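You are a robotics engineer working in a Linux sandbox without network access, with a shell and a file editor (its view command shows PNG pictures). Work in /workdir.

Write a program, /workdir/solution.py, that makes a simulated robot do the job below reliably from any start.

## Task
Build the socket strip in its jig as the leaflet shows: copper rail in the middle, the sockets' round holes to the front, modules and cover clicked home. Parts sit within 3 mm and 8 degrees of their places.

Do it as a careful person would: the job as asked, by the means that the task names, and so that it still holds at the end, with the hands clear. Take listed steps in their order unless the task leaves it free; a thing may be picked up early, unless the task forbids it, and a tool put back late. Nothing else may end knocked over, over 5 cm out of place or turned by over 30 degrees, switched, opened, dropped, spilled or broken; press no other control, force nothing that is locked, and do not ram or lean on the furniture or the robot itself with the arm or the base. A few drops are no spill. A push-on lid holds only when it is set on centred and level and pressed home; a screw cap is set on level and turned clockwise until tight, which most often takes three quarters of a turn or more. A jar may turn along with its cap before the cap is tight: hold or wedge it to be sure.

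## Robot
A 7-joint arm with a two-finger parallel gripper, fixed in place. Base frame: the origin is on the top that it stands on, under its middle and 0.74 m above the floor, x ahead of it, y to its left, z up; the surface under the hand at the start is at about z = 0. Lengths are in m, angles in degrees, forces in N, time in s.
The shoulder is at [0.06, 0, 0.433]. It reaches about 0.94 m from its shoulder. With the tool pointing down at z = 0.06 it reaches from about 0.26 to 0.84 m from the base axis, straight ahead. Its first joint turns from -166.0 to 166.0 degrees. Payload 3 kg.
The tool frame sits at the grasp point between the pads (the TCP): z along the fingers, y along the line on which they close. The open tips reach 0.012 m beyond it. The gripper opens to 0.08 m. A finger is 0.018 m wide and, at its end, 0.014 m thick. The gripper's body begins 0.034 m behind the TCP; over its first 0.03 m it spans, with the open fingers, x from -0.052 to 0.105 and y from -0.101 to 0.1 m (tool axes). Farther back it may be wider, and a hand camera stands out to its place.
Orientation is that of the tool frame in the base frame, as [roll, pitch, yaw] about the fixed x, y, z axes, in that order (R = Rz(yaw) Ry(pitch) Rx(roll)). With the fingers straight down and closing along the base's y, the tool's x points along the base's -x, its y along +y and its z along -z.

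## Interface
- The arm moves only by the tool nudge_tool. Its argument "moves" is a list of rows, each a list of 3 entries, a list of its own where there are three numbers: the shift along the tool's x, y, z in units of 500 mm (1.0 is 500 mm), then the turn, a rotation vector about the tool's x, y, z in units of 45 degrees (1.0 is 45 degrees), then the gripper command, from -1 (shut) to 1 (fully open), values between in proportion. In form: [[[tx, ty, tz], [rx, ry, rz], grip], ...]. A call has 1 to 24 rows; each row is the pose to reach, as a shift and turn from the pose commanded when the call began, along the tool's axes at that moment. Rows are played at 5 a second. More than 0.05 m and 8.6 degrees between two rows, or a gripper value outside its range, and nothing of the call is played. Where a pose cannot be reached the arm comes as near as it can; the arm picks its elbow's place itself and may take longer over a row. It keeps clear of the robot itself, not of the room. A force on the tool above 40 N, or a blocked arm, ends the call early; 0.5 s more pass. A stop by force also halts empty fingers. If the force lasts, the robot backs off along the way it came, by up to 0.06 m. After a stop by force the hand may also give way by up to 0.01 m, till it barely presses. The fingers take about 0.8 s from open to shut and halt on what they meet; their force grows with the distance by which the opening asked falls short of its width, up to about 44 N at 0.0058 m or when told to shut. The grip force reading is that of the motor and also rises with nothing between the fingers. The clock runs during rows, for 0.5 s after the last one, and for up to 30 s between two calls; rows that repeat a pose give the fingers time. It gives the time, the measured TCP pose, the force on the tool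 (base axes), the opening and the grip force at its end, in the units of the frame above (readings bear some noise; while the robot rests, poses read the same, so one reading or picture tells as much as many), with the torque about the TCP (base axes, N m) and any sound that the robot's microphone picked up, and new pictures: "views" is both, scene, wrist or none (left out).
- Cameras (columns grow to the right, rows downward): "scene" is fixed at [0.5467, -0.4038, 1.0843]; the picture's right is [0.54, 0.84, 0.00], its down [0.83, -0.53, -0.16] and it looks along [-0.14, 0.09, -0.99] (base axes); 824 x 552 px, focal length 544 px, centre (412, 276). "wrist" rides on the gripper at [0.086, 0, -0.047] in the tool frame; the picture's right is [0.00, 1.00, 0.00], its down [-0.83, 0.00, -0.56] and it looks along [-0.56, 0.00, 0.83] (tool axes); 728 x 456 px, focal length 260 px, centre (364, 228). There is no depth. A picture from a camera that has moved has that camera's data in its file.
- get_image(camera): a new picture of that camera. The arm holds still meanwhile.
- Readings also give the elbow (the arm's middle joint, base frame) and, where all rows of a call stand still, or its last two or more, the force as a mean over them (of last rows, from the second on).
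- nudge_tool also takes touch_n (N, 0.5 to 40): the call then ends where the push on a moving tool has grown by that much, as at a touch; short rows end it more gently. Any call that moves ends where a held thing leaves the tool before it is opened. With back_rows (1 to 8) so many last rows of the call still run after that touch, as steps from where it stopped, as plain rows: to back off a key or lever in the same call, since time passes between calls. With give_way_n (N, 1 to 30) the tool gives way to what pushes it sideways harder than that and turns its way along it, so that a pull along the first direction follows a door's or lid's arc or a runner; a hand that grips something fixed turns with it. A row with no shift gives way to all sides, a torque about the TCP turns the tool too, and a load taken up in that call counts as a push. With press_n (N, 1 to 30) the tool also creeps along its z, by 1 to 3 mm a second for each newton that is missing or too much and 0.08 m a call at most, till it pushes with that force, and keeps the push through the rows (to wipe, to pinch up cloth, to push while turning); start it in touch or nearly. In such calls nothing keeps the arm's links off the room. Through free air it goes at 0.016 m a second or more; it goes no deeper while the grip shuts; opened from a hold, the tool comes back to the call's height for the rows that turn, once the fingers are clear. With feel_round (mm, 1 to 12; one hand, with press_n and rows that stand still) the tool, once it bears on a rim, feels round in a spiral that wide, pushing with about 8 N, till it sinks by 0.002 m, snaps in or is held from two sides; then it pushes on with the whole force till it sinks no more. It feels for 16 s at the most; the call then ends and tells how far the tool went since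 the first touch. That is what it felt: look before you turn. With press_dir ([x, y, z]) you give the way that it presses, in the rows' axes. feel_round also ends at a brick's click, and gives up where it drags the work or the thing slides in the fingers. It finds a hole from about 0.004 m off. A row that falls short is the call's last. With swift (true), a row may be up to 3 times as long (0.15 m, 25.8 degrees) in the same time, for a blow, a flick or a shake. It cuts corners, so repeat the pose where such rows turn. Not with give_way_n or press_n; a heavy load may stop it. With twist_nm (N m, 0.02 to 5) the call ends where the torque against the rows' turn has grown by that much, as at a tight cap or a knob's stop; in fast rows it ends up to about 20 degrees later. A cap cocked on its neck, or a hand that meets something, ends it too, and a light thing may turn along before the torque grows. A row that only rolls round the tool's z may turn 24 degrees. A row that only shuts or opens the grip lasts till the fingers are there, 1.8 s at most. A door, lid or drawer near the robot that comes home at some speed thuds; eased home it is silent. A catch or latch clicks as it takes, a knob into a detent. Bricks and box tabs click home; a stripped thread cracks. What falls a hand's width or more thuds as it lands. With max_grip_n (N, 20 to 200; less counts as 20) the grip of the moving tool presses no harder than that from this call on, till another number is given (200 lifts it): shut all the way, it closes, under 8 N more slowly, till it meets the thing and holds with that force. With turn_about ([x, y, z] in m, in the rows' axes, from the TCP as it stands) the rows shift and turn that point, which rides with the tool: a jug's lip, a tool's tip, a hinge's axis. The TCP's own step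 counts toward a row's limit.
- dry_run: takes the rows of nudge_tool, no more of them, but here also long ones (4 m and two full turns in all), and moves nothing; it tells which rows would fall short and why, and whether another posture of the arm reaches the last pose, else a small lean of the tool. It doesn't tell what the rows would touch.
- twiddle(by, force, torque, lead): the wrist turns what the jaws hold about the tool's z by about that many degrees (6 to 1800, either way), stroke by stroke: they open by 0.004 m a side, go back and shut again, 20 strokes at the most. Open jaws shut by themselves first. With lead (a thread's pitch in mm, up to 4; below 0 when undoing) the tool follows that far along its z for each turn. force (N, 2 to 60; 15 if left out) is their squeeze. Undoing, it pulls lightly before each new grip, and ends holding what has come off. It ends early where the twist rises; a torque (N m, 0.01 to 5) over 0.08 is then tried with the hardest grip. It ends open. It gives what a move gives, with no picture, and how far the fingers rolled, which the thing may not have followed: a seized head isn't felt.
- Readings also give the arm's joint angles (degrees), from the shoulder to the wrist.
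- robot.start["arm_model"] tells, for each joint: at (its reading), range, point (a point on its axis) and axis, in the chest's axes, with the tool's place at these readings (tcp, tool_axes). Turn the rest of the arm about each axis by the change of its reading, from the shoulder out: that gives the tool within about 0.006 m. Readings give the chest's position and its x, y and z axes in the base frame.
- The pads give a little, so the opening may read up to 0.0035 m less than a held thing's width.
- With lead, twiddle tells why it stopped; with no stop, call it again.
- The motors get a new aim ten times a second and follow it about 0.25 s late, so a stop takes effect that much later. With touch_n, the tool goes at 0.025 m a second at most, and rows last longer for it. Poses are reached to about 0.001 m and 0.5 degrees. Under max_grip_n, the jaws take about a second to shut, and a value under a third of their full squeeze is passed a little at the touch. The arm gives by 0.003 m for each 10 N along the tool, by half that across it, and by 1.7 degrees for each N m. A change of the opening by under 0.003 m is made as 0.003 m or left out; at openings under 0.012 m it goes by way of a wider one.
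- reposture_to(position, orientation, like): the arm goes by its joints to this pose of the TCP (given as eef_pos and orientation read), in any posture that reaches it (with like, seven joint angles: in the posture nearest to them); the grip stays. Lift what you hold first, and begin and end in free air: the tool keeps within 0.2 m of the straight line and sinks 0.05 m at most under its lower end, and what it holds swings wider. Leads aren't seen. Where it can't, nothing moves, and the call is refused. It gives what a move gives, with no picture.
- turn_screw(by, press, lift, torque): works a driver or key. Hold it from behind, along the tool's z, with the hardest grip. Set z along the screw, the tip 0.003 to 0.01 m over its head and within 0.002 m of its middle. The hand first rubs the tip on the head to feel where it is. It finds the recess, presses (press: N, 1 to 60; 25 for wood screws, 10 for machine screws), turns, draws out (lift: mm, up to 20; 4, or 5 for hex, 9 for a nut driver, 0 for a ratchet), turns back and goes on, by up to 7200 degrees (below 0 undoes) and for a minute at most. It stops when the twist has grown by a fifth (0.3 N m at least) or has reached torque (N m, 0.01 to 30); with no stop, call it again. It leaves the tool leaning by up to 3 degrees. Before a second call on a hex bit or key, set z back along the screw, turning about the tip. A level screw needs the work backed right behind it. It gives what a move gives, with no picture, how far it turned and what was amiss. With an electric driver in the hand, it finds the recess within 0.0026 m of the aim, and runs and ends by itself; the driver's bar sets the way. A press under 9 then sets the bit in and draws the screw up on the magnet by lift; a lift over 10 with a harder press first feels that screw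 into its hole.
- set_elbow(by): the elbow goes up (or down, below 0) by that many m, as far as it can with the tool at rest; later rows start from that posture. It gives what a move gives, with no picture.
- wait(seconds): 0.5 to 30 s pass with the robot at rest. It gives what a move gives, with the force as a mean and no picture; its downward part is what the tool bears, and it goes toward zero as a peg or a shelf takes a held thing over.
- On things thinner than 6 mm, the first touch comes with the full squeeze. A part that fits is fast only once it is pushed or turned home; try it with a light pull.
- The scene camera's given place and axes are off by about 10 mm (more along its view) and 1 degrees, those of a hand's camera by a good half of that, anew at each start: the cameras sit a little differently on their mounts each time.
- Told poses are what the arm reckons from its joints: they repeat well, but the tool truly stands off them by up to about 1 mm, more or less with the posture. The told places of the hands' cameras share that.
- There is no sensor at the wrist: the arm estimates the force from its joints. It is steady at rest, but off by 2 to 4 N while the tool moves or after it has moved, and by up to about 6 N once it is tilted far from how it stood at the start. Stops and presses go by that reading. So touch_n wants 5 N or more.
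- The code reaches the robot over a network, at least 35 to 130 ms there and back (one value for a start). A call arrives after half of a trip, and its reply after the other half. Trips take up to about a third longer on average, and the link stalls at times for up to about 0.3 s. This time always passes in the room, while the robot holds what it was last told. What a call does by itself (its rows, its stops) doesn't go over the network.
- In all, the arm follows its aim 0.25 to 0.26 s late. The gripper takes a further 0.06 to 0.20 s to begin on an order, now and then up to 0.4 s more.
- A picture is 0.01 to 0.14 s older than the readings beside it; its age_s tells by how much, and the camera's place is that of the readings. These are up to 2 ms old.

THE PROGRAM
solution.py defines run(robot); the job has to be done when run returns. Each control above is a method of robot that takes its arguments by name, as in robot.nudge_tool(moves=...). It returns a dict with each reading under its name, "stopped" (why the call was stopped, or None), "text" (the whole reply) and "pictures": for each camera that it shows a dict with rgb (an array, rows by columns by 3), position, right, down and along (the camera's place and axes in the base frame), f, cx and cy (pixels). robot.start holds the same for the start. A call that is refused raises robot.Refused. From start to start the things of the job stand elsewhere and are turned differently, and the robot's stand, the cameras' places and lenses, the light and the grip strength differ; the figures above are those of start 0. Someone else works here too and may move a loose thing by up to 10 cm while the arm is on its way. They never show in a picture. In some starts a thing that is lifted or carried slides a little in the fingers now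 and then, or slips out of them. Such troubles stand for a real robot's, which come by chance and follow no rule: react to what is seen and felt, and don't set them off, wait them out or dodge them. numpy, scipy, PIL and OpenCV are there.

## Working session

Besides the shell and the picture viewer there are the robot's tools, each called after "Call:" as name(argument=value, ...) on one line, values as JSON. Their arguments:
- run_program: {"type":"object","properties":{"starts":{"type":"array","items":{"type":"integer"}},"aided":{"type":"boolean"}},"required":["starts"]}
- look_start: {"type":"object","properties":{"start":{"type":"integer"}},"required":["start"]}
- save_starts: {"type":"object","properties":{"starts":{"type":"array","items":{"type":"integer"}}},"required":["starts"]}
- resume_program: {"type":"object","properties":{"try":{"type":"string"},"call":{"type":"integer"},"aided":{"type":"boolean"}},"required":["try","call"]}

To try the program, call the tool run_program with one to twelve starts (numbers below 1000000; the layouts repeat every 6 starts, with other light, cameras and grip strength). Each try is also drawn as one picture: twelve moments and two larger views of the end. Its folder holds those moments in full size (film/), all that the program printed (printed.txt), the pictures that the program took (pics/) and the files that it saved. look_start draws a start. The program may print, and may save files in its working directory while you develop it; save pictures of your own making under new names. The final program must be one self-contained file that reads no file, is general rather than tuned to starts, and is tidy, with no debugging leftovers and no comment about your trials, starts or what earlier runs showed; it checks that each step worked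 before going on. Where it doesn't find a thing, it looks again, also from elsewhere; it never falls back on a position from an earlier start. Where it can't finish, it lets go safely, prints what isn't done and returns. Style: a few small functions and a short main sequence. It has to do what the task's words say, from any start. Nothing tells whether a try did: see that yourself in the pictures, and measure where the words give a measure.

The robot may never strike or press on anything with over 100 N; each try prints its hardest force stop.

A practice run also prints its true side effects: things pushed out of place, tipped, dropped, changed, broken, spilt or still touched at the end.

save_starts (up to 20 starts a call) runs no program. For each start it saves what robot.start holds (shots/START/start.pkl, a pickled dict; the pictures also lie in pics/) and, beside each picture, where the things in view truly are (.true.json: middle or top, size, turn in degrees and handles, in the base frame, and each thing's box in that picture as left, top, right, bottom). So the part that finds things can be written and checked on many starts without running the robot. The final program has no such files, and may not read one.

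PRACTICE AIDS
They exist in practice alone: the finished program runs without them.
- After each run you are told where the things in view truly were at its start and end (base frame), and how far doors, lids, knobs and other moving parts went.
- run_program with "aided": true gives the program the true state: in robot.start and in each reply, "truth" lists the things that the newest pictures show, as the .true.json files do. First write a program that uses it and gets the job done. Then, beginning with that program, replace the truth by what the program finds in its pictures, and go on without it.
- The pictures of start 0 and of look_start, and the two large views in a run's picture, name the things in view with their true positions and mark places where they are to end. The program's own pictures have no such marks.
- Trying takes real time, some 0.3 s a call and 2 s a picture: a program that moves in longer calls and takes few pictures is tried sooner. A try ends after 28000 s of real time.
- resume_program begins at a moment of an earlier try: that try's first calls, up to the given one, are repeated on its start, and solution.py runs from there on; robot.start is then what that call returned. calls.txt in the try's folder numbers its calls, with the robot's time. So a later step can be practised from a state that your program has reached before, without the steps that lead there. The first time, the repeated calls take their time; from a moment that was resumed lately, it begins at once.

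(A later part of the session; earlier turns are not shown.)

```bash
cd /workdir; cat src/a_geo.py src/b_model.py src/b_parts.py
```

```text
import contextlib
import copy
import functools
import heapq
import itertools

import cv2
import numpy as np
from scipy.optimize import least_squares
from scipy.spatial.transform import Rotation

MM = 0.001


# ---------------------------------------------------------------- poses

def shift(x=0.0, y=0.0, z=0.0):
    pose = np.eye(4)
    pose[:3, 3] = x, y, z
    return pose


def turn(x=0.0, y=0.0, z=0.0):
    """The pose of a rotation vector, in degrees."""
    pose = np.eye(4)
    pose[:3, :3] = cv2.Rodrigues(np.radians([x, y, z]))[0]
    return pose


def turn_of(pose):
    return Rotation.from_matrix(pose[:3, :3]).as_rotvec(degrees=True)


def yaw_of(pose):
    return np.degrees(np.arctan2(pose[1, 0], pose[0, 0]))


def inverse(pose):
    return np.linalg.inv(pose)


def apply(pose, points):
    return np.asarray(points) @ pose[:3, :3].T + pose[:3, 3]


def unit(vectors):
    return vectors / (np.linalg.norm(vectors, axis=-1, keepdims=True) + 1e-12)


DOWN = turn(x=180)


# ---------------------------------------------------------------- shapes, in mm

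def box(x0, x1, y0, y1, z0, z1):
    return np.sort([[x0, y0, z0], [x1, y1, z1]], axis=0).astype(float)


def block(length, width, z0, z1, x=0.0, y=0.0):
    return box(x - length / 2, x + length / 2, y - width / 2, y + width / 2, z0, z1)


def outline(length, width, z, x=0.0, y=0.0, bright=0):
    """The four edges of a level rectangle. bright: 1 if it is lighter than its
    surroundings, -1 if darker, 0 if that depends on the light."""
    corners = [(x + a * length / 2, y + b * width / 2, z) for a, b in ((-1, -1), (1, -1), (1, 1), (-1, 1))]
    return [(corners[i - 1], corners[i], bright) for i in range(4)]


def ring(radius, z, x=0.0, y=0.0, bright=0):
    angles = np.linspace(0, 2 * np.pi, 13)
    corners = np.c_[x + radius * np.cos(angles), y + radius * np.sin(angles), np.full(13, z)]
    return [(a, b, bright) for a, b in zip(corners, corners[1:])]


def wires(solid, floor=True):
    """The edges of a box; those of its floor can be left out."""
    (x, y, _), (length, width, _) = solid.mean(axis=0), solid[1] - solid[0]
    top, bottom = (outline(length, width, z, x, y) for z in solid[::-1, 2])
    return top + [(a[0], b[0], 0) for a, b in zip(top, bottom)] + (bottom if floor else [])


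def corners_of(solid):
    return np.array(list(itertools.product(*solid.T)))


class Shape:
    """Boxes that fill space and hide things, and points along the edges that a camera sees."""

    def __init__(self, solids, edges, spacing=2.0):
        self.solids = np.array(solids) * MM
        self.bounds = np.array([self.solids[:, 0].min(axis=0), self.solids[:, 1].max(axis=0)])
        rows = []
        for start, end, bright in edges:
            run = np.subtract(end, start)
            count = int(np.clip(np.linalg.norm(run) / spacing, 1, 40))
            rows += [np.r_[(start + run * (i + 0.5) / count) * MM, unit(run), bright] for i in range(count)]
        self.points, self.tangents, bright = np.split(np.array(rows), [3, 6], axis=1)
        self.bright = bright[:, 0]

    def squashed(self, width):
        """The shape of a soft thing that is squeezed to a width."""
        shape, scale = copy.copy(self), [1, width / np.ptp(self.bounds[:, 1]), 1]
        shape.points, shape.solids = self.points * scale, self.solids * scale
        return shape


def gap(solids, pose, others):
    """A lower bound on the distance from some boxes to other (boxes, pose); below 0 where they overlap."""
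    least = np.inf
    for boxes, frame in others:
        relative = inverse(pose) @ frame
        theirs = relative[:3, :3].T
        axes = unit(np.vstack([np.eye(3), theirs, np.cross(np.eye(3)[:, None], theirs).reshape(9, 3) + 1e-6])).T
        apart = np.abs((apply(relative, boxes.mean(axis=1)) - solids.mean(axis=1)[:, None]) @ axes)
        extents = (np.ptp(solids, axis=1) @ np.abs(axes))[:, None] + np.ptp(boxes, axis=1) @ np.abs(theirs @ axes)
        least = min(least, (apart - extents / 2).max(axis=2).min())
    return least


# ---------------------------------------------------------------- the kit, in mm; each origin is under the middle

SIDES = (-1, 1)
BAYS = (-35.5, 10.5, 56.5, 102.5)
POCKETS = {"boot": (-153, 18, 22), "switch": (-126.5, 22, 30), "breaker": (-99.5, 20, 28),
           "surge": (-76.5, 14, 38), "charger": (147.5, 23, 38)}


def jig_shape():
    """The origin is on top of the plate. Each guide is chamfered towards the shell."""
    guides = [(block(40, 10.2, 0, 4, 135 * a, 34.8 * b), block(40, 8.4, 4, 7, 135 * a, 35.7 * b))
              for a in SIDES for b in SIDES]
    guides += [(block(10.2, 14.2, 0, 4, 173.8, 19.8 * b), block(8.4, 14.2, 4, 7, 174.7, 19.8 * b)) for b in SIDES]
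    stop = block(10.2, 54, 0, 4, -173.8), block(8.4, 54, 4, 7, -174.7)
    edges = outline(398.5, 93, 0)
    for foot, top in guides + [stop]:
        edges += wires(foot)[8:] + wires(top)[:4]
    return Shape([*stop, block(398.5, 93, -8, 0), *itertools.chain(*guides)], edges)


def shell_shape():
    solids = [block(336, 58, 0, 3), block(17, 22, 0, 4, 176.5)]
    edges = outline(335.7, 58, 7.8) + outline(17, 22.2, 4, 176.5)[1:] + outline(328, 46.5, 12.3, bright=-1)[1::2]
    edges += outline(328, 44, 7.8, bright=-1)[::2]
    for side in SIDES:
        solids += [box(-168, 168, 23.3 * side, 29 * side, 0, 8), box(-165, 165, 23.3 * side, 26 * side, 0, 13),
                   block(4, 58, 0, 8, 166 * side)]
        for x in (-62, 129):
            solids += [block(5.2, 7.2, 0, 11, x, 7.5 * side)]
            edges += outline(5.2, 7.2, 11, x, 7.5 * side, 1)[::2] + outline(5.2, 9.9, 9.5, x, 7.5 * side, 1)[1::2]
        for x in np.arange(-58.5, 126, 46):
            edges += outline(3.3, 4, 11.9, x, 21.5 * side, 1)[::2]
    for x, length, width in POCKETS.values():
        edges += outline(length + 4.75, width + 4.75, 10, x, 0, 1) + outline(length + 0.55, width + 0.55, 9, x, 0, -1)
        solids += [wall for side in SIDES for wall in (block(length + 4, 2, 0, 9, x, side * (width / 2 + 1.3)),
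                                                       block(2, width + 4, 0, 9, x + side * (length / 2 + 1.3)))]
    return Shape(solids, edges)


def cover_shape():
    body = block(335, 57.4, 0, 30)
    windows = [(-126.5, 15, 23.8), (-99.5, 11, 11), (-76.5, 6.3, 6.3), (147.5, 19.4, 32.4)]
    windows += [(x, 38.4, 38.2) for x in BAYS]
    return Shape([body], wires(body) + [e for x, *size in windows for e in outline(*size, 31, x, 0, -1)])


def rail_shape():
    edges = outline(195, 1.2, 13)[1::2] + outline(195, 4.4, 0.6)[1::2]
    for x, side in itertools.product((-93.4, -69, -23, 23, 69, 93.4), SIDES):
        corners = [(x + dx, 2.2 * side, z) for dx, z in ((-4, 1), (-4, 12.6), (4, 12.6), (4, 1))]
        edges += [(a, b, 0) for a, b in zip(corners, corners[1:])]
    return Shape([block(195, 1.2, 0, 13)], edges)


def rack_shape():
    bars = [box(57 * a, 67 * a, y0, y1, 6, 12) for a in SIDES for y0, y1 in ((-27, -3), (3, 27), (-39, -33), (33, 39))]
    return Shape([*bars, block(180, 84, 0, 6)], outline(179.7, 83.7, 5.8) + [e for bar in bars for e in wires(bar)])


def module_shape(length, width, height, cap, marks):
    body = block(length, width, 0, height)
    return Shape([body, cap], wires(body) + marks)


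def boot_shape():
    mouth = [(-35, 4.6 * np.cos(a), 16.5 + 4.6 * np.sin(a)) for a in np.linspace(0, 2 * np.pi, 9)]
    tail = [((-9, 7.3 * side, 16.5), (-35, 4.6 * side, 16.5), 0) for side in SIDES]
    return module_shape(17.5, 21.3, 27.6, box(-34, -9, -3.5, 3.5, 13, 20), tail + [(*pair, 0) for pair in zip(mouth, mouth[1:])])


SHAPES = {
    "jig": jig_shape(), "rack": rack_shape(), "shell": shell_shape(), "cover": cover_shape(),
    "copper": rail_shape(), "brass": rail_shape(),
    "leaflet": Shape([box(-210, 210, 0, 100, -6, 0), box(-210, 210, 100, 300, -6, 0)], outline(420, 300, 0, 0, 150, 1)),
    "socket": module_shape(43.7, 45.6, 31.5, block(35.7, 35.7, 31, 35.6),
                           outline(35.7, 35.6, 35.6) + ring(2.75, 35.8, 0, -7.85, -1)
                           + outline(2.1, 7.9, 35.8, -6.3, 4.5, -1) + outline(2.1, 7.9, 35.8, 6.3, 4.5, -1)),
    "charger": module_shape(22.6, 37.3, 31.7, block(17.7, 30, 31, 35.5),
                            outline(17.7, 30, 35.6) + outline(12.3, 5, 35.7, 0, -8, -1) + outline(12.3, 5, 35.7, 0, 8, -1)),
    "surge": module_shape(13.7, 37.5, 30.7, block(4, 4, 30, 35), ring(2.55, 34.8, bright=1)),
    "switch": module_shape(21.4, 29.3, 31.5, block(14.5, 23.3, 31, 38.2), outline(14.5, 23.3, 38.2) + outline(14.5, 23.3, 31.7)),
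    "breaker": module_shape(19.8, 27.7, 30.8, block(8.5, 8.5, 30, 38.5),
                            ring(5, 38.3, bright=-1) + ring(5, 30.8, bright=-1)),
    "boot": boot_shape(),
}
RESTS = {"jig": shift(z=8 * MM), "copper": shift(z=6 * MM), "brass": shift(z=6 * MM),
         "leaflet": shift(z=5.3 * MM) @ turn(x=60)}
GREY, BLACK, RED = (0, 180, 0, 0.25, 0.6, 9), (0, 180, 0, 0.5, 0, 0.65), (0, 13, 0.5, 1, 0.3, 9)
PAINTS = {  # hue and its tolerance, least and most saturation, least and most brightness against the picture's median
    "rack": BLACK, "shell": GREY, "cover": GREY, "leaflet": GREY, "boot": BLACK,
    "socket": (216, 22, 0.35, 1, 0.2, 9), "charger": (23, 10, 0.55, 1, 0.3, 9), "breaker": (46, 12, 0.58, 1, 0.3, 9),
    "surge": (125, 22, 0.38, 1, 0.2, 9), "switch": RED, "jig": RED,
    "copper": (15, 15, 0.45, 1, 0.3, 9), "brass": (46, 12, 0.5, 1, 0.3, 9),
}
RAILS = ("copper", "brass")
TWO_WAY = ("rack", "charger", "surge", "switch", "breaker", *RAILS)
TWINS = {  # other poses in which a thing looks nearly the same
    "socket": [turn(z=yaw) for yaw in (90, 180, 270)], **dict.fromkeys(("shell", "cover", "boot"), [turn(z=180)]),
}
STAND = np.array([box(-198, 148, -132, 216, 67, 103), block(230, 160, 0, 67), block(160, 230, 0, 67),
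                  box(-55, 102, -112, 0, 103, 150), box(-45, 102, -95, 0, 150, 215), box(-15, 132, -72, 72, 103, 520)]) * MM
GRIP_HEIGHTS = {"shell": 14, "copper": 20.5, "brass": 20.5, "socket": 30, "charger": 28, "surge": 28, "switch": 28,
                "breaker": 28, "boot": 26, "cover": 28}
STEPS = [  # the leaflet's order, with each part's place in the shell (the shell's own is in the jig)
    ("shell", 0, 0, 0), ("copper", 33.5, 0, 4), ("brass", 33.5, 15, 4), ("brass", 33.5, -15, 4),
    *[("socket", x, 0, 4) for x in BAYS],
    *[(kind, POCKETS[kind][0], 0, 4) for kind in ("charger", "surge", "switch", "breaker", "boot")], ("cover", 0, 0, 8),
]
```

```bash
cd /workdir; cat src/c_view.py src/d_search.py
```

```text
# ---------------------------------------------------------------- pictures and pose fitting

CAMERA = shift(0.086, 0, -0.047) @ turn(y=-34.23) @ turn(z=90)
OPPONENT = np.float32([[1 / 3, 1 / 3, 1 / 3], [0.8, -0.8, 0], [0.4, 0.4, -0.8]])


def nudged(pose, change):
    """A pose changed along and about its own axes (mm and degrees)."""
    return pose @ shift(*change[:3] * MM) @ turn(*change[3:])


def fingers(opening, tips=13):
    """The boxes that the two fingers fill, in the tool's frame."""
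    half_open = opening / 2 / MM
    return np.array([box(-half, half, side * (half_open + inner), side * (half_open + outer), z0, z1)
                     for side in SIDES for half, inner, outer, z0, z1 in ((10, 0, 15, -9, tips), (12, 1, 22, -22, -9),
                                                        (13, 1, 30, -60, -22))]) * MM


def hidden(points, eye, solids, pose):
    """Which points lie behind one of the boxes as seen from the eye."""
    start = apply(inverse(pose), points)[:, None]
    ray = apply(inverse(pose), eye) - start + 1e-12
    near, far = np.sort([(solids[:, 0] + 0.3 * MM - start) / ray, (solids[:, 1] - 0.3 * MM - start) / ray], axis=0)
    return (np.maximum(near.max(axis=2), 0) < np.minimum(far.min(axis=2), 1)).any(axis=1)


class View:
    """A picture of the wrist camera. mount is the correction of the camera's told pose."""

    def __init__(self, picture, opening, mount):
        self.rgb = picture["rgb"].astype(np.float32)
        self.colour = cv2.GaussianBlur(self.rgb @ OPPONENT.T, (0, 0), 0.6)
        self.focal, self.centre = picture["f"], np.array([picture["cx"], picture["cy"]]) - 0.5
        self.told = shift(*picture["position"])
        axes = np.transpose([picture[axis] for axis in ("right", "down", "along")])
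        self.told[:3, :3] = Rotation.from_matrix(axes).as_matrix()
        self.tool = self.told @ inverse(CAMERA)
        self.opening, self.mount = opening, mount

    @property
    def camera(self):
        return nudged(self.told, self.mount)

    def project(self, points):
        local = apply(inverse(self.camera), points)
        return local[..., :2] / np.maximum(local[..., 2:], 1e-3) * self.focal + self.centre

    def on_level(self, pixels, z):
        """The points at height z that these pixels show."""
        camera, flat = self.camera, (np.asarray(pixels) - self.centre) / self.focal
        rays = flat @ camera[:3, :2].T + camera[:3, 2]
        return camera[:3, 3] + rays * (z - camera[2, 3]) / np.minimum(rays[..., 2:], -1e-3)

    def sees(self, points, things=(), margin=4):
        pixels = self.project(points)
        seen = ((pixels > margin) & (pixels < 2 * self.centre - margin)).all(axis=1)
        for solids, pose in [(fingers(self.opening), self.tool), *things]:
            if seen.any():
                seen[seen] = ~hidden(points[seen], self.camera[:3, 3], solids, pose)
        return seen

    def edges(self, points, tangents, bright, reach):
        """Looks for an edge within reach pixels of each point. Gives the edges' places,
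        their normals, and weights from 0 to 1 that grow with the contrast."""
        pixels = self.project(points)
        along = unit(self.project(points + tangents * 1e-4) - pixels)
        normals = along[:, ::-1] * [1, -1]
        steps = np.arange(-reach - 1, reach + 1.25, 0.5)
        line = pixels[:, None] + normals[:, None] * steps[:, None]
        profile = sum(cv2.remap(self.colour, np.float32(line + along[:, None] * side), None, cv2.INTER_CUBIC,
                                borderMode=cv2.BORDER_REPLICATE) for side in (-1.2, 0, 1.2)) / 3
        slope = profile[:, 2:] - profile[:, :-2]
        strength = np.linalg.norm(slope, axis=2)
        strength = np.where(bright[:, None] * slope[..., 0] < 0, 0, strength)
        before, middle, after = strength[:, :-2], strength[:, 1:-1], strength[:, 2:]
        peaks = (middle >= before) & (middle > after)
        best = np.argmax(peaks * np.sqrt(middle) / (1 + (steps[2:-2] / reach) ** 2), axis=1)
        before, middle, after, peak = (a[np.arange(len(best)), best] for a in (before, middle, after, peaks))
        offset = steps[2:-2][best] + 0.25 * peak * (before - after) / np.minimum(before + after - 2 * middle, -1e-6)
        return pixels + normals * offset[:, None], normals, peak * middle ** 2 / (middle ** 2 + 6 ** 2)


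def fit(shape, pose, views, freedom, things=(), reaches=(6, 4, 2.5, 1.5, 1.5), axes=None, calibrate=False):
    """Moves a shape's edges onto those in the views. freedom is the expected error of the pose
    (3 x mm, 3 x degrees); things are the (boxes, pose) that may hide it. With calibrate, the
    camera's mount is corrected too. Gives the pose and the share of its edges that were found."""
    spread = np.r_[freedom, [8, 8, 8, 1, 1, 1] if calibrate else []] + 1e-6
    change, mount, share = np.zeros(len(spread)), views[0].mount.copy(), 0.0

    frame = shift(*pose[:3, 3])
    frame[:3, :3] = np.eye(3) if axes is None else axes[:3, :3]
    local = inverse(frame) @ pose

    def misses(change, matches):
        if calibrate:
            views[0].mount[:] = mount + change[6:]
        moved = nudged(frame, change[:6]) @ local
        return np.concatenate([((view.project(apply(moved, points)) - places) * normals).sum(axis=1)
                               for view, points, places, normals, _ in matches])

    for reach in reaches:
        moved, matches = nudged(frame, change[:6]) @ local, []
        points, tangents = apply(moved, shape.points), shape.tangents @ moved[:3, :3].T
        for view in views:
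            seen = view.sees(points, [(shape.solids, moved), *things])
            if seen.any():
                matches.append((view, shape.points[seen],
                                *view.edges(points[seen], tangents[seen], shape.bright[seen], reach)))
        if sum(len(match[1]) for match in matches) < 12:
            return pose, 0.0
        contrast, base = np.concatenate([match[4] for match in matches]), misses(change, matches)
        slopes = np.array([(misses(change + step, matches) - base) / 0.01 for step in np.eye(len(spread)) * 0.01]).T
        step = np.zeros(len(spread))
        for scale in (reach, reach / 2, reach / 3, reach / 3):
            weights = contrast / (1 + ((base + slopes @ step) / scale) ** 2) / reach ** 2
            step = -np.linalg.solve(slopes.T * weights @ slopes + np.diag(spread ** -2),
                                    slopes.T * weights @ base + change / spread ** 2)
        change = change + step
        share = np.mean(contrast * np.exp(-misses(change, matches) ** 2))
    return nudged(frame, change[:6]) @ local, share


# ---------------------------------------------------------------- finding things

ON_TABLE = (8, 8, 0, 0, 0, 4)
FOUND = 0.48


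def blurred(image, sigma):
    return cv2.GaussianBlur(np.float32(image), (0, 0), sigma)


def tint(rgb):
    """A colour apart from its brightness."""
    level = np.log(rgb + 5)
    return level - level.mean(axis=-1, keepdims=True)


def painted(view, kind):
    """Which pixels have the colour of a kind of thing."""
    hue, tolerance, palest, richest, darkest, lightest = PAINTS[kind]
    hues, saturations, values = cv2.split(cv2.cvtColor(blurred(view.rgb, 0.7), cv2.COLOR_RGB2HSV))
    values /= np.median(values)
    return ((np.abs((hues - hue + 180) % 360 - 180) <= tolerance) & (saturations >= palest) & (saturations <= richest)
            & (values >= darkest) & (values <= lightest))


def grain(view, sigma, things):
    """Strength and direction of the edges round each pixel, as the square of a complex number.
    The edges of the fingers and of known things are left out."""
    across, down = (cv2.Sobel(view.colour, cv2.CV_32F, *axis, scale=1 / 8) for axis in ((1, 0), (0, 1)))
    field = ((down - 1j * across) ** 2).sum(axis=2) / ((across ** 2 + down ** 2).sum(axis=2) + 4 ** 2)
    coarse = np.mgrid[2:field.shape[1]:4, 2:field.shape[0]:4].T
    free = view.sees(view.on_level(coarse.reshape(-1, 2), MM), things, margin=0).reshape(coarse.shape[:2])
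    field *= cv2.erode(cv2.resize(np.float32(free), field.shape[::-1]), np.ones((3, 3)))
    return np.pad(blurred(field.real, sigma) + 1j * blurred(field.imag, sigma), 1)


def agreement(view, field, points, tangents):
    """How well each row of edge points follows the edges in a picture."""
    pixels = view.project(points)
    along = (view.project(points + tangents * MM) - pixels) @ [1, -1j]
    columns, rows = np.clip(pixels + 1.5, 0, np.array(field.shape[::-1]) - 1).astype(int).transpose(2, 0, 1)
    return (field[rows, columns] * np.exp(2j * np.angle(along))).real.mean(axis=1)


def slid_to_end(view, pose):
    """A held rail's pose, slid along it to where its colour ends against the grey shell; its long edges don't tell that."""
    side = np.sign(apply(inverse(pose), view.camera[:3, 3])[0])
    places = np.arange(65, 135, 0.1)
    places = places[view.sees(apply(pose, np.outer(places, [side * MM, 0, 0])), margin=1)]
    foot = np.array([view.project(apply(pose @ shift(y=y * MM), np.outer(places, [side * MM, 0, 0]))) for y in (-1, 0, 1)])
    red, _, blue = cv2.remap(blurred(view.rgb, 0.8), np.float32(foot), None, cv2.INTER_CUBIC).mean(axis=0).T
    warmth = np.log((red + 10) / (blue + 10))
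    rough = places[np.argmax(np.cumsum(np.clip(warmth - np.median(warmth[-30:]) - 0.2, -0.15, 0.15)))]
    end = places[np.argmin(np.gradient(red - blue) * (np.abs(places - rough) < 1))]
    return pose @ shift((end - 97.5) * side * MM)


class Thing:
    def __init__(self, kind, pose):
        self.kind, self.shape, self.pose = kind, SHAPES[kind], pose
        self.in_hand, self.seated, self.lost = None, False, False


class Scene:
    """The things that have been found, and the colour of the table under them."""

    def __init__(self):
        self.things, self.vacant, self.bench = [], [], None

    def all(self, kind):
        return [thing for thing in self.things if thing.kind == kind]

    def solids(self, *left_out):
        return [(STAND, np.eye(4))] + [(thing.shape.solids, thing.pose) for thing in self.things
                                       if thing not in left_out and not thing.lost]

    def spots(self, view, thing, anchor, pitch, radius):
        """Places near a thing's last one that have its colour, with table round about."""
        breadth = np.ptp(thing.shape.solids[0], axis=0)[:2].min() * view.focal / (view.camera[2, 3] - anchor[2])
        bare = np.zeros(view.rgb.shape[:2], bool)
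        if self.bench is not None:
            bare = np.linalg.norm(tint(blurred(view.rgb, 1)) - self.bench, axis=2) < 0.08
        likely = blurred(painted(view, thing.kind) & ~bare, max(0.3 * breadth, pitch / 2))[::pitch, ::pitch] > 0.15
        if self.bench is not None:
            likely &= blurred(bare[::pitch, ::pitch], max(breadth, 10) / pitch) > 0.1
        spots = view.on_level(np.argwhere(likely)[:, ::-1] * pitch, anchor[2])
        spots = spots[np.linalg.norm((spots - thing.pose[:3, 3])[:, :2], axis=1) < radius]
        return spots[view.sees(spots, self.solids(thing))]

    def guesses(self, view, thing, rest, radius, count=4):
        """The poses, lying in one way on the table, that agree best with a picture."""
        shape, body = thing.shape, thing.shape.solids[0]
        anchor = apply(rest, np.r_[body.mean(axis=0)[:2], body[1, 2]])
        pitch = int(max(2, np.linalg.norm(np.ptp(shape.bounds, axis=0)) * view.focal / view.camera[2, 3] / 45))
        spots = self.spots(view, thing, anchor, pitch, radius)
        if not len(spots):
            return []
        shown = ~hidden(shape.points, apply(inverse(rest), [0, 0, 1]), shape.solids, np.eye(4))
        swing = 45 if thing.kind == "leaflet" else 180
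        turns = np.array([turn(z=yaw_of(thing.pose) + yaw) @ shift(*-anchor) @ rest for yaw in range(-swing, swing, 5)])
        points = np.array([apply(pose, shape.points[shown]) for pose in turns])
        tangents = shape.tangents[shown] @ turns[:, :3, :3].transpose(0, 2, 1)
        field = grain(view, 0.7 * pitch, self.solids(thing))
        pairs = np.indices((len(spots), len(turns))).reshape(2, -1).T
        for samples, kept in ((16, 8000), (160, 2000)):
            some = np.linspace(0, shown.sum() - 1, samples).astype(int)
            scores = [agreement(view, field, spots[spot, None] + points[:, some][yaw], tangents[:, some][yaw])
                      for spot, yaw in (part.T for part in np.array_split(pairs, len(pairs) * samples // 10 ** 5 + 1))]
            pairs = pairs[np.argsort(-np.concatenate(scores))[:kept]]
        poses = []
        while len(pairs) and len(poses) < count:
            spot, yaw = pairs[0]
            poses.append(shift(*spots[spot]) @ turns[yaw])
            apart = np.linalg.norm(spots[pairs[:, 0]] - spots[spot], axis=1) > 0.3 * np.ptp(shape.bounds, axis=0)[:2].min()
            pairs = pairs[apart | ((pairs[:, 1] - yaw + 3) % 36 > 6)]
        return poses

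    def best_fit(self, thing, poses, views):
        """Fits a thing from several poses, then from the winner's twins. Gives the best pose and its share."""
        others = self.solids(thing)

        def best(starts):
            fits = [fit(thing.shape, start, views, ON_TABLE, others) for start in starts]
            fits = [(pose, share) for pose, share in fits if gap(thing.shape.solids, pose, others) > -4 * MM]
            return max(fits, key=lambda result: result[1], default=(thing.pose, 0.0))

        pose, share = best(poses)
        if share > 0.25:
            pose, share = best([pose] + [pose @ twin for twin in TWINS.get(thing.kind, ())])
        if thing.kind in TWO_WAY and pose[:3, 0] @ thing.pose[:3, 0] < 0:
            pose = pose @ turn(z=180)
        return pose, share

    def find(self, thing, views, radius):
        """Looks for a thing within a radius of its pose, and corrects the pose if it is found."""
        for view in views:
            guesses = self.guesses(view, thing, RESTS.get(thing.kind, np.eye(4)), radius)
            guesses = [fit(thing.shape, guess, [view], ON_TABLE)[0] for guess in guesses]
            pose, share = self.best_fit(thing, guesses + [thing.pose] * (thing in self.things), views)
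            if share > (0.75 if thing.kind == "leaflet" else FOUND):
                thing.pose = pose
                return True
        return False

    def learn_bench(self, view, jig):
        """Takes the table's colour from a band round the jig."""
        band = apply(jig.pose, Shape(jig.shape.solids, outline(440, 130, -8)).points)
        columns, rows = view.project(band[view.sees(band)]).astype(int).T
        self.bench = np.median(tint(view.rgb[rows, columns]), axis=0)
```

```bash
cd /workdir; cat src/e_plan.py src/f_arm.py
```

```text
# ---------------------------------------------------------------- reach and room

HAND = np.array([box(-35, 35, -100, 100, -100, -37), box(-53, 107, -19, 19, -85, -34), block(92, 92, -250, -100)]) * MM
TABLE = (np.array([block(4000, 4000, -100, 0)]) * MM, np.eye(4))
HOVER = 45 * MM
EASY = 14
DETOURS = ((0, 0), (20, 0), (45, 0), (80, 0), (0, 60), (130, 0), (25, 120), (200, 0), (80, 160), (280, 0))


def raised(pose, height):
    return shift(z=height) @ pose


def backed(pose, distance=HOVER):
    return pose @ shift(z=-distance)


def station(frame, x, y, z, heading, pitch):
    """The tool's pose that puts the camera at a point of a frame."""
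    pose = frame @ turn(z=heading) @ DOWN @ turn(y=pitch)
    pose[:3, 3] = apply(frame, [x, y, z]) - pose[:3, :3] @ CAMERA[:3, 3]
    return pose


class Chain:
    """The arm's joints."""

    def __init__(self, start):
        model = start["arm_model"]
        self.zero, self.axes = np.array(model["at"]), unit(np.array(model["axis"]))
        self.points = np.add(model["point"], start["chest position"])
        self.tip = shift(*np.add(model["tcp"], start["chest position"]))
        self.tip[:3, :3] = Rotation.from_matrix(np.transpose(model["tool_axes"])).as_matrix()
        self.low, self.high = (np.array(model["range"]) + [5, -5]).T
        self.low[2:5], self.high[2:5] = (-40, 38, -100), (40, 171, 100)

    def links(self, joints):
        steps = [shift(*point) @ turn(*axis * angle) @ shift(*-point)
                 for point, axis, angle in zip(self.points, self.axes, joints - self.zero)]
        return list(itertools.accumulate(steps, np.matmul))

    def tool(self, joints):
        return self.links(joints)[-1] @ self.tip

    def forearm(self, joints):
        """Boxes round the forearm and the wrist."""
        links = self.links(joints)
        centres = np.linspace(apply(links[3], self.points[3]), apply(links[5], self.points[5]), 5)
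        return centres[:, None] + np.array([[-55], [55]]) * MM

    def solve(self, goal, seed=None):
        """The joints for a pose of the tool, with the elbow up, or None."""
        if seed is None:
            bearing = np.degrees(np.arctan2(goal[1, 3], goal[0, 3] - self.points[0, 0]))
            seed = [bearing, 20, 0, 125, 0, 30, (bearing - yaw_of(goal) + 45) % 360 - 225]

        def misses(joints):
            error = self.tool(joints) - goal
            return np.r_[error[:3, 3] / MM, error[:3, :3].ravel() * 200, 0.02 * joints[2:5:2]]

        result = least_squares(misses, np.clip(seed, self.low + 1, self.high - 1), bounds=(self.low, self.high), max_nfev=40)
        return result.x if np.abs(result.fun[:12]).max() < 0.5 else None


class Grasp:
    """A way to hold a part. pose is the tool's, in the part's frame, as the fingers shut; held is the
    same once the part is lifted, and release as it is let go at its seat."""

    def __init__(self, kind, heading, pitch, roll, offset):
        body, twist = SHAPES[kind].solids[0], abs((heading + 45) % 90 - 45)
        level = turn(z=heading) @ shift(-offset * MM, 0, GRIP_HEIGHTS[kind] * MM) @ DOWN @ turn(y=pitch)
        self.pose = level @ shift(z=10 * MM) @ turn(x=roll) @ shift(z=-10 * MM)
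        self.heading = heading
        self.held = level if kind in RAILS else self.pose
        self.release = raised(self.held, 5.3 * MM * (kind in RAILS))
        self.width = 2 * np.abs(apply(inverse(level), corners_of(body))[:, 1]).max()
        self.opening = min(self.width + 12.5 * MM, 80 * MM)
        self.cost = abs(pitch) / 2 + 2 * abs(roll) + 1.5 * twist + abs(offset) / 2 + (heading != 180)


def seating_grasps(kind):
    """Grasps across a part, with the hand nearly upright. A rail is held off its middle, so
    that the camera sees its end, and it rolls into line with the pads as they shut."""
    rolls = (0, 5, -5, 10, -10, 14, -14, 18, -18, 22, -22) if kind in RAILS else (0,)
    offsets = (-28,) if kind in RAILS else (0, 30, -30, 60, -60) if kind in ("shell", "cover") else (0,)
    return [Grasp(kind, *way) for way in itertools.product((0, 180), (0, 8, -8, 15), rolls, offsets)]


def fetching_grasps(kind):
    """Grasps from any side, good enough to bring a module out of a tight place."""
    offsets = (0, np.ptp(SHAPES[kind].solids[0], axis=0).min() / MM / 3)
    ways = itertools.product(range(0, 360, 15), (0, -10, 15, 25, 35, 45, 55), (0, 10, -10, 20, -20), offsets)
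    return [Grasp(kind, *way) for way in ways] if kind in ("socket", *POCKETS) else []


class Planner:
    """Chooses grasps and routes that the arm can reach and that keep it clear of things."""

    def __init__(self, chain, scene):
        self.chain, self.scene = chain, scene

    def room(self, tool, opening, obstacles, approach=0.0):
        """The gap round the hand at a pose, and on the last stretch of its way there."""
        hand = np.concatenate([HAND, fingers(opening, tips=10)])
        hand[:, 0, 2] -= approach
        return gap(hand, tool, [TABLE, *obstacles])

    def arm_room(self, joints):
        return gap(self.chain.forearm(joints), np.eye(4), [(leaflet.shape.solids, leaflet.pose)
                                                           for leaflet in self.scene.all("leaflet")])

    def grasp_room(self, part, pose, hold, opening):
        return self.room(pose @ hold, opening, [*self.scene.solids(part), (part.shape.solids, pose)], HOVER)

    def strain(self, tool):
        """How awkward the arm stands at a pose and on the way in; infinite where it can't get there."""
        postures = []
        for pose in (tool, backed(tool)):
            postures.append(self.chain.solve(pose))
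            if postures[-1] is None or self.arm_room(postures[-1]) < 0:
                return np.inf
        slack = np.minimum(postures - self.chain.low, self.chain.high - postures)
        return np.abs(postures)[:, 2:5:2].mean() / 3 + 2 * max(0, 8 - slack.min())

    def allows(self, part, pose, hold, opening, margin=2.5 * MM, strain=np.inf):
        return self.grasp_room(part, pose, hold, opening) > margin and self.strain(pose @ hold) < strain

    def picks(self, part, pose, choice, worst=np.inf):
        """The grasps that can take a part lying at a pose, the best first."""
        rooms = [self.grasp_room(part, pose, grasp.pose, grasp.opening) for grasp in choice]
        queue = sorted((choice[i].cost - 6 * min(room / MM, 6), i, False) for i, room in enumerate(rooms) if room > 2.5 * MM)
        while queue:
            cost, i, solved = heapq.heappop(queue)
            if solved:
                yield choice[i]
            elif (strain := self.strain(pose @ choice[i].pose)) < worst:
                heapq.heappush(queue, (cost + strain, i, True))

    def stopovers(self, part):
        """Vacant places on the table where a part can be put down."""
        poses = [place @ turn(z=yaw) for place in self.scene.vacant for yaw in (0, 90, -90, 180)]
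        return [pose for pose in poses if gap(part.shape.solids, pose, self.scene.solids(part)) > 8 * MM]

    def plan(self, part, seat):
        """A grasp, with the stopover from which the part has to be taken anew if that grasp
        can't seat it. None where the part can't be taken."""
        choice, stopovers = seating_grasps(part.kind), self.stopovers(part)
        seats = functools.cache(lambda grasp: self.allows(part, seat, grasp.release, grasp.opening, strain=EASY))

        def direct(pose):
            return next(filter(seats, self.picks(part, pose, choice, worst=EASY)), None)

        if grasp := direct(part.pose):
            return grasp, None
        useful = functools.cache(lambda i: direct(stopovers[i]))
        for grasp in self.picks(part, part.pose, fetching_grasps(part.kind)):
            for i, pose in enumerate(stopovers):
                if useful(i) and self.allows(part, pose, grasp.held, grasp.opening, strain=EASY):
                    return grasp, pose
        return None

    def clear(self, start, end, opening, load, margin):
        """Whether hand, load and arm keep a margin on the way between two postures."""
        obstacles = self.scene.solids(load)
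        for joints in np.linspace(start, end, int(np.abs(end - start) @ [0.6, 0.6, 0.3, 0.4, 0.2, 0.2, 0.2]) + 2):
            tool = self.chain.tool(joints)
            if (self.room(tool, opening, obstacles) < margin or self.arm_room(joints) < 0
                    or load and gap(load.shape.solids, tool @ load.in_hand, obstacles) < margin):
                return False
        return True

    def route(self, start, goal, opening, load):
        """Postures that lead to a pose by the least detour up and away from the leaflet; None if there is no way."""
        end = self.chain.solve(goal)
        if end is None:
            return None
        away = sum(unit(leaflet.pose[:3, 2] * [1, 1, 0]) for leaflet in self.scene.all("leaflet")) + np.zeros(3)

        @functools.cache
        def aside(side, up, out):
            joints = (start, end)[side]
            if up + out == 0:
                return joints
            moved = self.chain.solve(shift(*away * out * MM) @ raised(self.chain.tool(joints), up * MM), joints)
            return moved if moved is not None and self.clear(joints, moved, opening, load, MM) else None

        detours = sorted(itertools.product(DETOURS, DETOURS), key=np.sum)
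        for margin, (leave, arrive) in itertools.product((14, 7, 3), detours):
            first, last = aside(0, *leave), aside(1, *arrive)
            if first is not None and last is not None and self.clear(first, last, opening, load, margin * MM):
                swing = np.linspace(first, last, int(abs(last - first)[0] / 45) + 2)[1:]
                return [first] * any(leave) + list(swing) + [end] * any(arrive)
        return None


# ---------------------------------------------------------------- the arm

class Mishap(Exception):
    """A step went wrong and can be tried again."""


class Arm:
    """Moves the tool. Its poses are those that go with the wrist camera's told place."""

    def __init__(self, robot):
        self.robot, self.reply, self.opening = robot, robot.start, robot.start["width"]
        self.chain, self.mount, self.bias = Chain(robot.start), np.zeros(6), np.zeros(3)
        self.aim, self.snapped, self.emptied = self.pose, False, False

    @property
    def pose(self):
        pose = shift(*self.bias + self.reply["eef_pos"])
        pose[:3, :3] = Rotation.from_euler("xyz", self.reply["orientation"], degrees=True).as_matrix()
        return pose

    @property
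    def joints(self):
        return np.array(self.reply["joint angles"])

    @property
    def width(self):
        return self.reply["width"]

    def note(self, reply):
        self.reply = reply
        self.snapped |= "snap" in str(reply.get("heard"))
        self.emptied |= "left the tool" in str(reply["stopped"])

    def move(self, goal, step=0.04, rest=0, **options):
        """Goes straight to a pose. Tells whether it got there without a stop."""
        change = inverse(self.aim) @ goal
        along, about = change[:3, 3], turn_of(change)
        count = min(22, 1 + int(max(np.linalg.norm(along) / step, np.linalg.norm(about) / 8)))
        grip = float(np.clip(self.opening / 0.04 - 1, -1, 1))
        rows = [[list(along * share / 0.5), list(about * share / 45), grip] for share in np.linspace(0, 1, count + 1)[1:]]
        self.note(self.robot.nudge_tool(moves=rows + rows[-1:] * rest, **options))
        arrived = not self.reply["stopped"] and not any("reach" in key for key in self.reply)
        self.aim = goal if arrived else self.pose
        return arrived

    def grip(self, opening):
        self.opening = opening
        self.move(self.aim, rest=2)

    def swing(self, joints):
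        """Goes by the joints to a posture. Tells whether it got there."""
        goal = self.chain.tool(joints)
        angles = Rotation.from_matrix(goal[:3, :3]).as_euler("xyz", degrees=True)
        try:
            self.note(self.robot.reposture_to(position=list(goal[:3, 3]), orientation=list(angles), like=list(joints)))
        except self.robot.Refused:
            return False
        self.aim = self.pose
        return not self.reply["stopped"]

    def look(self):
        view = View(self.robot.get_image(camera="wrist")["pictures"]["wrist"], self.width, self.mount)
        self.bias, self.aim = view.tool[:3, 3] - self.reply["eef_pos"], view.tool
        return view
```

```bash
cd /workdir; cat src/g_job.py
```

```text
# ---------------------------------------------------------------- the job

JIG_STATIONS = ((0, -0.03, 0.3, 270, 25), (0, -0.05, 0.2, 270, 0), (0, -0.03, 0.16, 225, 0),
                (-0.1, 0, 0.14, 180, 0), (0, 0.03, 0.2, 135, 0), (0, 0.05, 0.2, 90, 0))
TABLE_STATIONS = ((-0.15, 0, 0.3, 150, 34), (0.15, 0.08, 0.3, 90, 34), (0.15, -0.08, 0.3, 270, 34))
FIRST_TOUCH = {"socket": 5.5 * MM}
SILENT = ("shell", "boot")
RAIL_TOUCH = 25.5 * MM
NUDGES = [shift(x * MM, y * MM) for x, y in ((0, 0), (0, 0), (0.8, 0), (-0.8, 0), (0, 0.8), (0, -0.8))]


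class Failure(Exception):
    """The job can't be finished."""


class Assembly:
    def __init__(self, robot):
        self.robot, self.arm, self.scene = robot, Arm(robot), Scene()
        self.planner = Planner(self.arm.chain, self.scene)
        self.base = self.load = None

    # ---- getting about

    def travel(self, goal):
        route = self.planner.route(self.arm.joints, goal, self.arm.width, self.load)
        if route is None:
            raise Mishap("there is no clear way")
        for joints in route:
            arrived = self.arm.swing(joints)
            self.check_load()
            if not arrived:
                raise Mishap("the arm didn't get there")

    def check_load(self):
        """Follows the held part. If the fingers are empty, it is taken to lie somewhere below them."""
        if part := self.load:
            part.pose = self.arm.pose @ part.in_hand
            if self.arm.emptied or self.arm.width < np.ptp(part.shape.solids[0], axis=0).min() / 2 + MM:
                part.pose, part.lost, self.load = shift(*part.pose[:2, 3]) @ turn(z=yaw_of(part.pose)), True, None
                raise Mishap("the fingers are empty")

    def views_from(self, stations):
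        """Pictures from those of the tool's poses that it can get to."""
        for pose in stations:
            with contextlib.suppress(Mishap):
                self.travel(pose)
                yield self.arm.look()

    # ---- finding the kit

    def overviews(self):
        """Pictures from high above the work that the room's camera looks at, then from beside it."""
        camera = self.robot.start["pictures"]["scene"]
        middle = camera["position"] - np.multiply(camera["along"], camera["position"][2] / camera["along"][2])
        shoulder = shift(*self.arm.chain.points[0, :2])
        bearing = np.degrees(np.arctan2(*(middle - shoulder[:3, 3])[1::-1]))
        self.arm.opening = 12 * MM
        self.arm.move(raised(self.arm.aim, max(0, 0.42 - self.arm.aim[2, 3])))
        return self.views_from(station(shoulder @ turn(z=bearing + side), 0.45, 0, 0.55, heading, 34)
                               for side in (0, 15, -15) for heading in (90, 270))

    def find_jig(self, more):
        """Finds the jig in two pictures taken opposite ways round. It lies halfway between
        where they show it, and the difference gives a first correction of the camera's mount."""
        for views in zip(more, more):
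            jig, twin = Thing("jig", np.eye(4)), Thing("jig", np.eye(4))
            if self.scene.find(jig, views[:1], 1.0) and self.scene.find(twin, views[1:], 1.0):
                error = (twin.pose - jig.pose)[:3, 3] / 2
                jig.pose, self.arm.mount[:3] = shift(*error) @ jig.pose, error @ views[0].told[:3, :3] / MM
                self.base, self.scene.things = jig, [jig]
                self.scene.learn_bench(views[0], jig)
                return list(views)
        raise Failure("the jig wasn't found")

    def calibrate(self, views):
        """Corrects the camera's mount and the jig's pose. Tells whether the pictures agree."""
        jig = self.base
        jig.pose, share = fit(jig.shape, jig.pose, views, ON_TABLE, self.scene.solids(jig),
                              reaches=(8, 6, 4, 2.5, 1.5, 1.5), calibrate=True)
        return share > FOUND

    def discover(self, kind, views, more):
        """Adds a thing to the scene; takes more pictures until one shows it."""
        thing = Thing(kind, self.base.pose)
        while not self.scene.find(thing, views, 0.7):
            views.insert(0, next(more, None))
            if views[0] is None:
                raise Failure(f"the {kind} wasn't found")
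        self.scene.things.append(thing)

    def survey(self):
        more = self.overviews()
        views = self.find_jig(more)
        self.calibrate(views)
        self.discover("leaflet", views, more)
        for view in self.views_from(station(self.base.pose, *place) for place in JIG_STATIONS):
            views.append(view)
            self.calibrate(views)
        if not self.calibrate(views):
            raise Failure("the jig couldn't be measured")
        views[:0] = self.views_from(station(self.base.pose, *place) for place in TABLE_STATIONS)
        more = self.views_from(station(self.base.pose, x, y, 0.25, heading, 34) for heading in (270, 180, 90)
                               for x in (0.25, -0.25, 0) for y in (-0.08, 0.1))
        for kind in ("rack", "cover", *(step[0] for step in STEPS if step[0] not in ("cover", *RAILS))):
            self.discover(kind, views, more)
        self.find_rails(views)

    def find_rails(self, views):
        """Measures the rail in each slot of the rack; the reddest is the copper one."""
        rails, redness = [], []
        for y in (-30, 0, 30):
            rail = Thing("brass", self.scene.all("rack")[0].pose @ shift(0, y * MM, 6 * MM))
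            rail.pose, _ = self.scene.best_fit(rail, [rail.pose @ shift(x * MM) for x in range(-16, 17, 4)], views)
            spine = apply(rail.pose, np.linspace([-90, 0, 11], [90, 0, 11]) * MM)
            pixels = [view.project(spine[view.sees(spine, self.scene.solids())]).astype(int).T for view in views]
            redness.append(sum(int(painted(view, "copper")[rows, columns].sum()) - int(painted(view, "brass")[rows, columns].sum())
                               for view, (columns, rows) in zip(views, pixels)))
            rails.append(rail)
        rails[np.argmax(redness)].kind = "copper"
        self.scene.things += rails

    def hunt(self, part):
        """Looks round about for a part that isn't where it was."""
        frame = shift(*part.pose[:2, 3]) @ turn(z=yaw_of(self.base.pose))
        stations = (station(frame, x, y, z, heading, 25) for z in (0.2, 0.3)
                    for x, y in ((0, 0), (0.05, -0.1), (-0.05, -0.1)) for heading in (180, 90, 270))
        self.arm.opening, views = 12 * MM, []
        self.arm.move(backed(self.arm.aim, 20 * MM))
        for view in itertools.islice(self.views_from(stations), 5):
            views.insert(0, view)
            if len(views) > 1 and self.scene.find(part, views, 0.4):
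                part.lost = False
                return
        raise Failure(f"the {part.kind} is lost")

    # ---- moving parts

    def choose(self, kind, seat):
        """A loose part of a kind with a plan for it; those near the arm's base are the hardest and go last."""
        loose = [part for part in self.scene.all(kind) if not part.seated]
        for part in loose:
            if part.lost:
                self.hunt(part)
        for part in sorted(loose, key=lambda part: -np.linalg.norm(part.pose[:2, 3] - self.arm.chain.points[0, :2])):
            if plan := self.planner.plan(part, seat):
                return part, *plan
        raise Failure(f"the {kind} can't be reached")

    def approach(self, part, grasp):
        """Hovers over a part and measures it. Tells whether it still lies as the grasp was planned."""
        expected = part.pose
        self.travel(backed(part.pose @ grasp.pose))
        self.arm.grip(min(80 * MM, grasp.opening + 10 * MM))
        view, share = self.arm.look(), 0.0
        if part.kind in RAILS:
            pose, share = fit(part.shape, part.pose, [view], (0, 3, 0, 0, 0, 1), self.scene.solids(part), axes=part.pose)
        if share > FOUND:
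            part.pose = pose
        elif not self.scene.find(part, [view], 0.15):
            part.lost = True
            return False
        change = inverse(expected) @ part.pose
        return (np.linalg.norm(change[:3, 3]) < 12 * MM and np.linalg.norm(turn_of(change)) < 8
                and self.planner.allows(part, part.pose, grasp.pose, grasp.opening, margin=1.5 * MM))

    def take(self, part, grasp):
        goal = part.pose @ grasp.pose
        self.arm.opening = grasp.opening
        self.arm.move(backed(goal), rest=1)
        if not self.arm.move(goal, step=0.01, touch_n=12):
            raise Mishap("the hand met something")
        self.arm.grip(0)
        self.arm.emptied = False
        part.in_hand, self.load = inverse(grasp.held), part
        if part.kind == "shell":
            self.scene.vacant = [part.pose @ shift(x) for x in (0, 0.06, -0.06, 0.12, -0.12)]
        self.check_load()
        self.arm.move(backed(goal), step=0.02)
        self.check_load()

    def let_go(self, opening):
        self.arm.grip(opening)
        self.load = None
        self.arm.move(backed(self.arm.aim), step=0.02)

    def set_down(self, part, pose, opening):
        goal = pose @ inverse(part.in_hand)
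        self.travel(backed(goal))
        self.arm.move(raised(goal, 10 * MM))
        self.arm.move(raised(goal, -MM), step=0.005, touch_n=8)
        self.check_load()
        self.let_go(opening)
        part.pose = pose

    def measure_load(self, view):
        """Corrects the held part's place in the hand; it can slide and swivel between the pads."""
        part = self.load
        shape = part.shape.squashed(view.opening) if part.kind == "boot" else part.shape
        (pose, share), (slid, slid_share) = (
            fit(shape, view.tool @ part.in_hand, [view], freedom, reaches=reaches, axes=view.tool)
            for freedom, reaches in (((1, 0.5, 0.5, 0.3, 0.3, 0.5), (5, 3, 1.5, 1.5)),
                                     ((5, 0.5, 5, 0.3, 5, 0.5), (16, 10, 6, 4, 2.5, 1.5, 1.5))))
        part.pose = slid if slid_share > max(share + 0.08, 0.4) else pose
        if part.kind in RAILS:
            part.pose = slid_to_end(view, pose)
        part.in_hand = inverse(view.tool) @ part.pose

    def measure_base(self, view):
        pose, share = fit(self.base.shape, self.base.pose, [view], (1, 1, 0, 0, 0, 0.3),
                          self.scene.solids(self.base), reaches=(4, 2.5, 1.5, 1.5))
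        if share > 0.3:
            change = pose @ inverse(self.base.pose)
            for thing in self.scene.things:
                if thing.seated or thing is self.base:
                    thing.pose = change @ thing.pose

    def push_home(self, part, goal):
        """Pushes the held part down in small steps; the arm's lag tells the force. Tells whether it went home."""
        touch = FIRST_TOUCH.get(part.kind, 1.5 * MM)
        self.arm.move(raised(goal, touch), step=0.01, touch_n=12)
        while not self.arm.snapped:
            height, lag = self.arm.pose[2, 3] - goal[2, 3], self.arm.pose[2, 3] - self.arm.aim[2, 3]
            if part.kind in SILENT and lag > 2.5 * MM and height < 1.5 * MM:
                return True
            if lag > (4.5 * MM if height > touch + 2 * MM else 10.5 * MM) or height < -8 * MM:
                self.arm.move(self.arm.aim, rest=3)
                self.arm.move(raised(goal, height), rest=2)
                return self.arm.snapped
            self.arm.move(raised(goal, self.arm.aim[2, 3] - goal[2, 3] - 2 * MM))
            self.check_load()
        return True

    def insert(self, part, grasp, place, nudge):
        self.travel(backed(self.base.pose @ place @ grasp.release))
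        view = self.arm.look()
        self.measure_load(view)
        self.measure_base(view)
        goal = self.base.pose @ nudge @ place @ inverse(part.in_hand)
        self.arm.move(raised(goal, 40 * MM), rest=1)
        self.arm.snapped = False
        if part.kind in RAILS:
            done = self.arm.move(raised(goal, 5.3 * MM), step=0.01, touch_n=12)
        else:
            done = self.push_home(part, goal)
        self.check_load()
        if not done:
            self.arm.move(raised(goal, HOVER), step=0.02)
            raise Mishap("it didn't go in")
        self.let_go(grasp.opening)
        part.pose = self.base.pose @ place

    def bed_rail(self, place, grasp):
        """Feels with the shut fingers whether both ends of a rail are down, and drags a high end off the wall under it."""
        middle = self.base.pose @ place @ shift(z=RAIL_TOUCH) @ turn(z=grasp.heading) @ DOWN
        self.arm.opening = 0
        for _ in range(4):
            heights = []
            for x in (-0.05, 0.05):
                self.arm.move(raised(middle @ shift(x), 12 * MM))
                self.arm.move(raised(middle @ shift(x), -1.5 * MM), step=0.005, rest=1)
                heights.append(self.arm.pose[2, 3] - middle[2, 3])
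                self.arm.move(raised(middle @ shift(x), 12 * MM))
            if max(heights) < 2 * MM and np.ptp(heights) < 1.5 * MM:
                break
            self.arm.move(raised(middle, 12 * MM))
            self.arm.move(raised(middle, np.mean(heights) - 3.5 * MM), step=0.005)
            self.arm.move(self.arm.aim @ shift(np.sign(heights[0] - heights[1]) * 5 * MM), step=0.002)
            self.arm.move(raised(self.arm.aim, 12 * MM))
        self.arm.move(raised(self.arm.aim, HOVER - 12 * MM))
        return max(heights) < 2 * MM

    def sits(self, part, place):
        """Checks in a picture that a part is in its place."""
        view = self.arm.look()
        self.measure_base(view)
        pose, share = fit(part.shape, self.base.pose @ place, [view], (2, 2, 2, 1, 1, 1), self.scene.solids(part))
        error = inverse(self.base.pose @ place) @ pose
        part.pose = self.base.pose @ place
        return share > 0.3 and np.abs(error[:3, 3]).max() < 2.8 * MM and np.linalg.norm(turn_of(error)) < 5

    def install(self, kind, place):
        nudges = itertools.cycle(NUDGES)
        for _ in range(12):
            try:
                if not self.load:
                    part, grasp, stopover = self.choose(kind, self.base.pose @ place)
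                    if not self.approach(part, grasp):
                        continue
                    self.take(part, grasp)
                if stopover is not None:
                    self.set_down(part, stopover, grasp.opening)
                    continue
                self.insert(part, grasp, place, next(nudges))
                if kind in RAILS and not self.bed_rail(place, grasp) or not self.sits(part, place):
                    raise Failure(f"the {kind} isn't in its place")
                part.seated = True
                if kind == "shell":
                    self.base = part
                return
            except Mishap as mishap:
                print(f"{kind}: {mishap}")
                if not self.load:
                    self.arm.move(backed(self.arm.aim, max(0, 0.075 - self.arm.aim[2, 3])))
        raise Failure(f"the {kind} couldn't be put in")


def run(robot):
    job = Assembly(robot)
    try:
        job.survey()
        for kind, *place in STEPS:
            job.install(kind, shift(*np.multiply(place, MM)))
    except Failure as failure:
        print(f"Not finished: {failure}.")
    job.arm.move(raised(job.arm.aim, 0.1))
```

Call:
resume_program(try="026_start21", call=91, aided=true)

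```text
start 21: the program ran to its end; ended at 160 s after 15 calls; force stops 0; side effects: none; picture: runs/027_start21/film.png
truly, at the start (base frame, m): bottom shell middle [0.299, -0.324, 0.007], turned 3.0 degrees; brass rail middle [0.45, -0.08, 0.013], turned 0.0 degrees; copper rail middle [0.45, -0.05, 0.013], turned 0.0 degrees; brass rail middle [0.45, -0.11, 0.013], turned 0.0 degrees; cord boot middle [0.753, -0.107, 0.014], turned -20.0 degrees; socket module middle [0.176, -0.239, 0.018], turned -9.0 degrees; socket module middle [0.057, -0.269, 0.018], turned 16.0 degrees; socket module middle [0.25, -0.034, 0.018], turned 13.0 degrees; socket module middle [0.185, -0.089, 0.018], turned 4.0 degrees; switch module middle [0.736, -0.212, 0.019], turned -3.0 degrees; breaker module middle [0.788, -0.229, 0.02], turned -24.0 degrees; charger module middle [0.585, -0.096, 0.018], turned 35.0 degrees; surge module middle [0.659, -0.109, 0.018], turned 14.0 degrees; strip cover middle [0.704, -0.315, 0.016], turned 4.0 degrees
truly, at the end (base frame, m): bottom shell middle [0.459, -0.2, 0.015], turned 0.0 degrees; brass rail middle [0.45, -0.08, 0.013], turned 0.0 degrees; copper rail middle [0.609, -0.146, 0.002], turned 0.0 degrees; brass rail middle [0.45, -0.11, 0.013], turned 0.0 degrees; cord boot middle [0.753, -0.107, 0.014], turned -20.0 degrees; socket module middle [0.176, -0.239, 0.018], turned -9.0 degrees; socket module middle [0.057, -0.269, 0.018], turned 16.0 degrees; socket module middle [0.25, -0.034, 0.018], turned 13.0 degrees; socket module middle [0.185, -0.089, 0.018], turned 4.0 degrees; switch module middle [0.736, -0.212, 0.019], turned -3.0 degrees; breaker module middle [0.788, -0.229, 0.02], turned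 -24.0 degrees; charger module middle [0.585, -0.096, 0.018], turned 35.0 degrees; surge module middle [0.659, -0.109, 0.018], turned 14.0 degrees; strip cover middle [0.704, -0.315, 0.016], turned 4.0 degrees; leaflet middle [0.514, 0.086, 0.133], turned 1.0 degrees
[ 1.2  0.3  0.  -0.  -0.   0. ] 0.33224870190985883
[  0.3  -0.7 -15.4  -0.2  -0.1   0.1] [-2.4, 1.0, 9.0]
  T [0.609, -0.152, 0.013] 0.0 90 [0.011, 0.016]
  T [0.609, -0.143, 0.007] 0.0 0 [0.0, 0.013]
0.0 [1.8, 1.5, 1.0]
  T [0.609, -0.146, 0.002] 0.0 90 [0.0, 0.005]
  T [0.609, -0.146, 0.002] 0.0 90 [0.0, 0.005]
```

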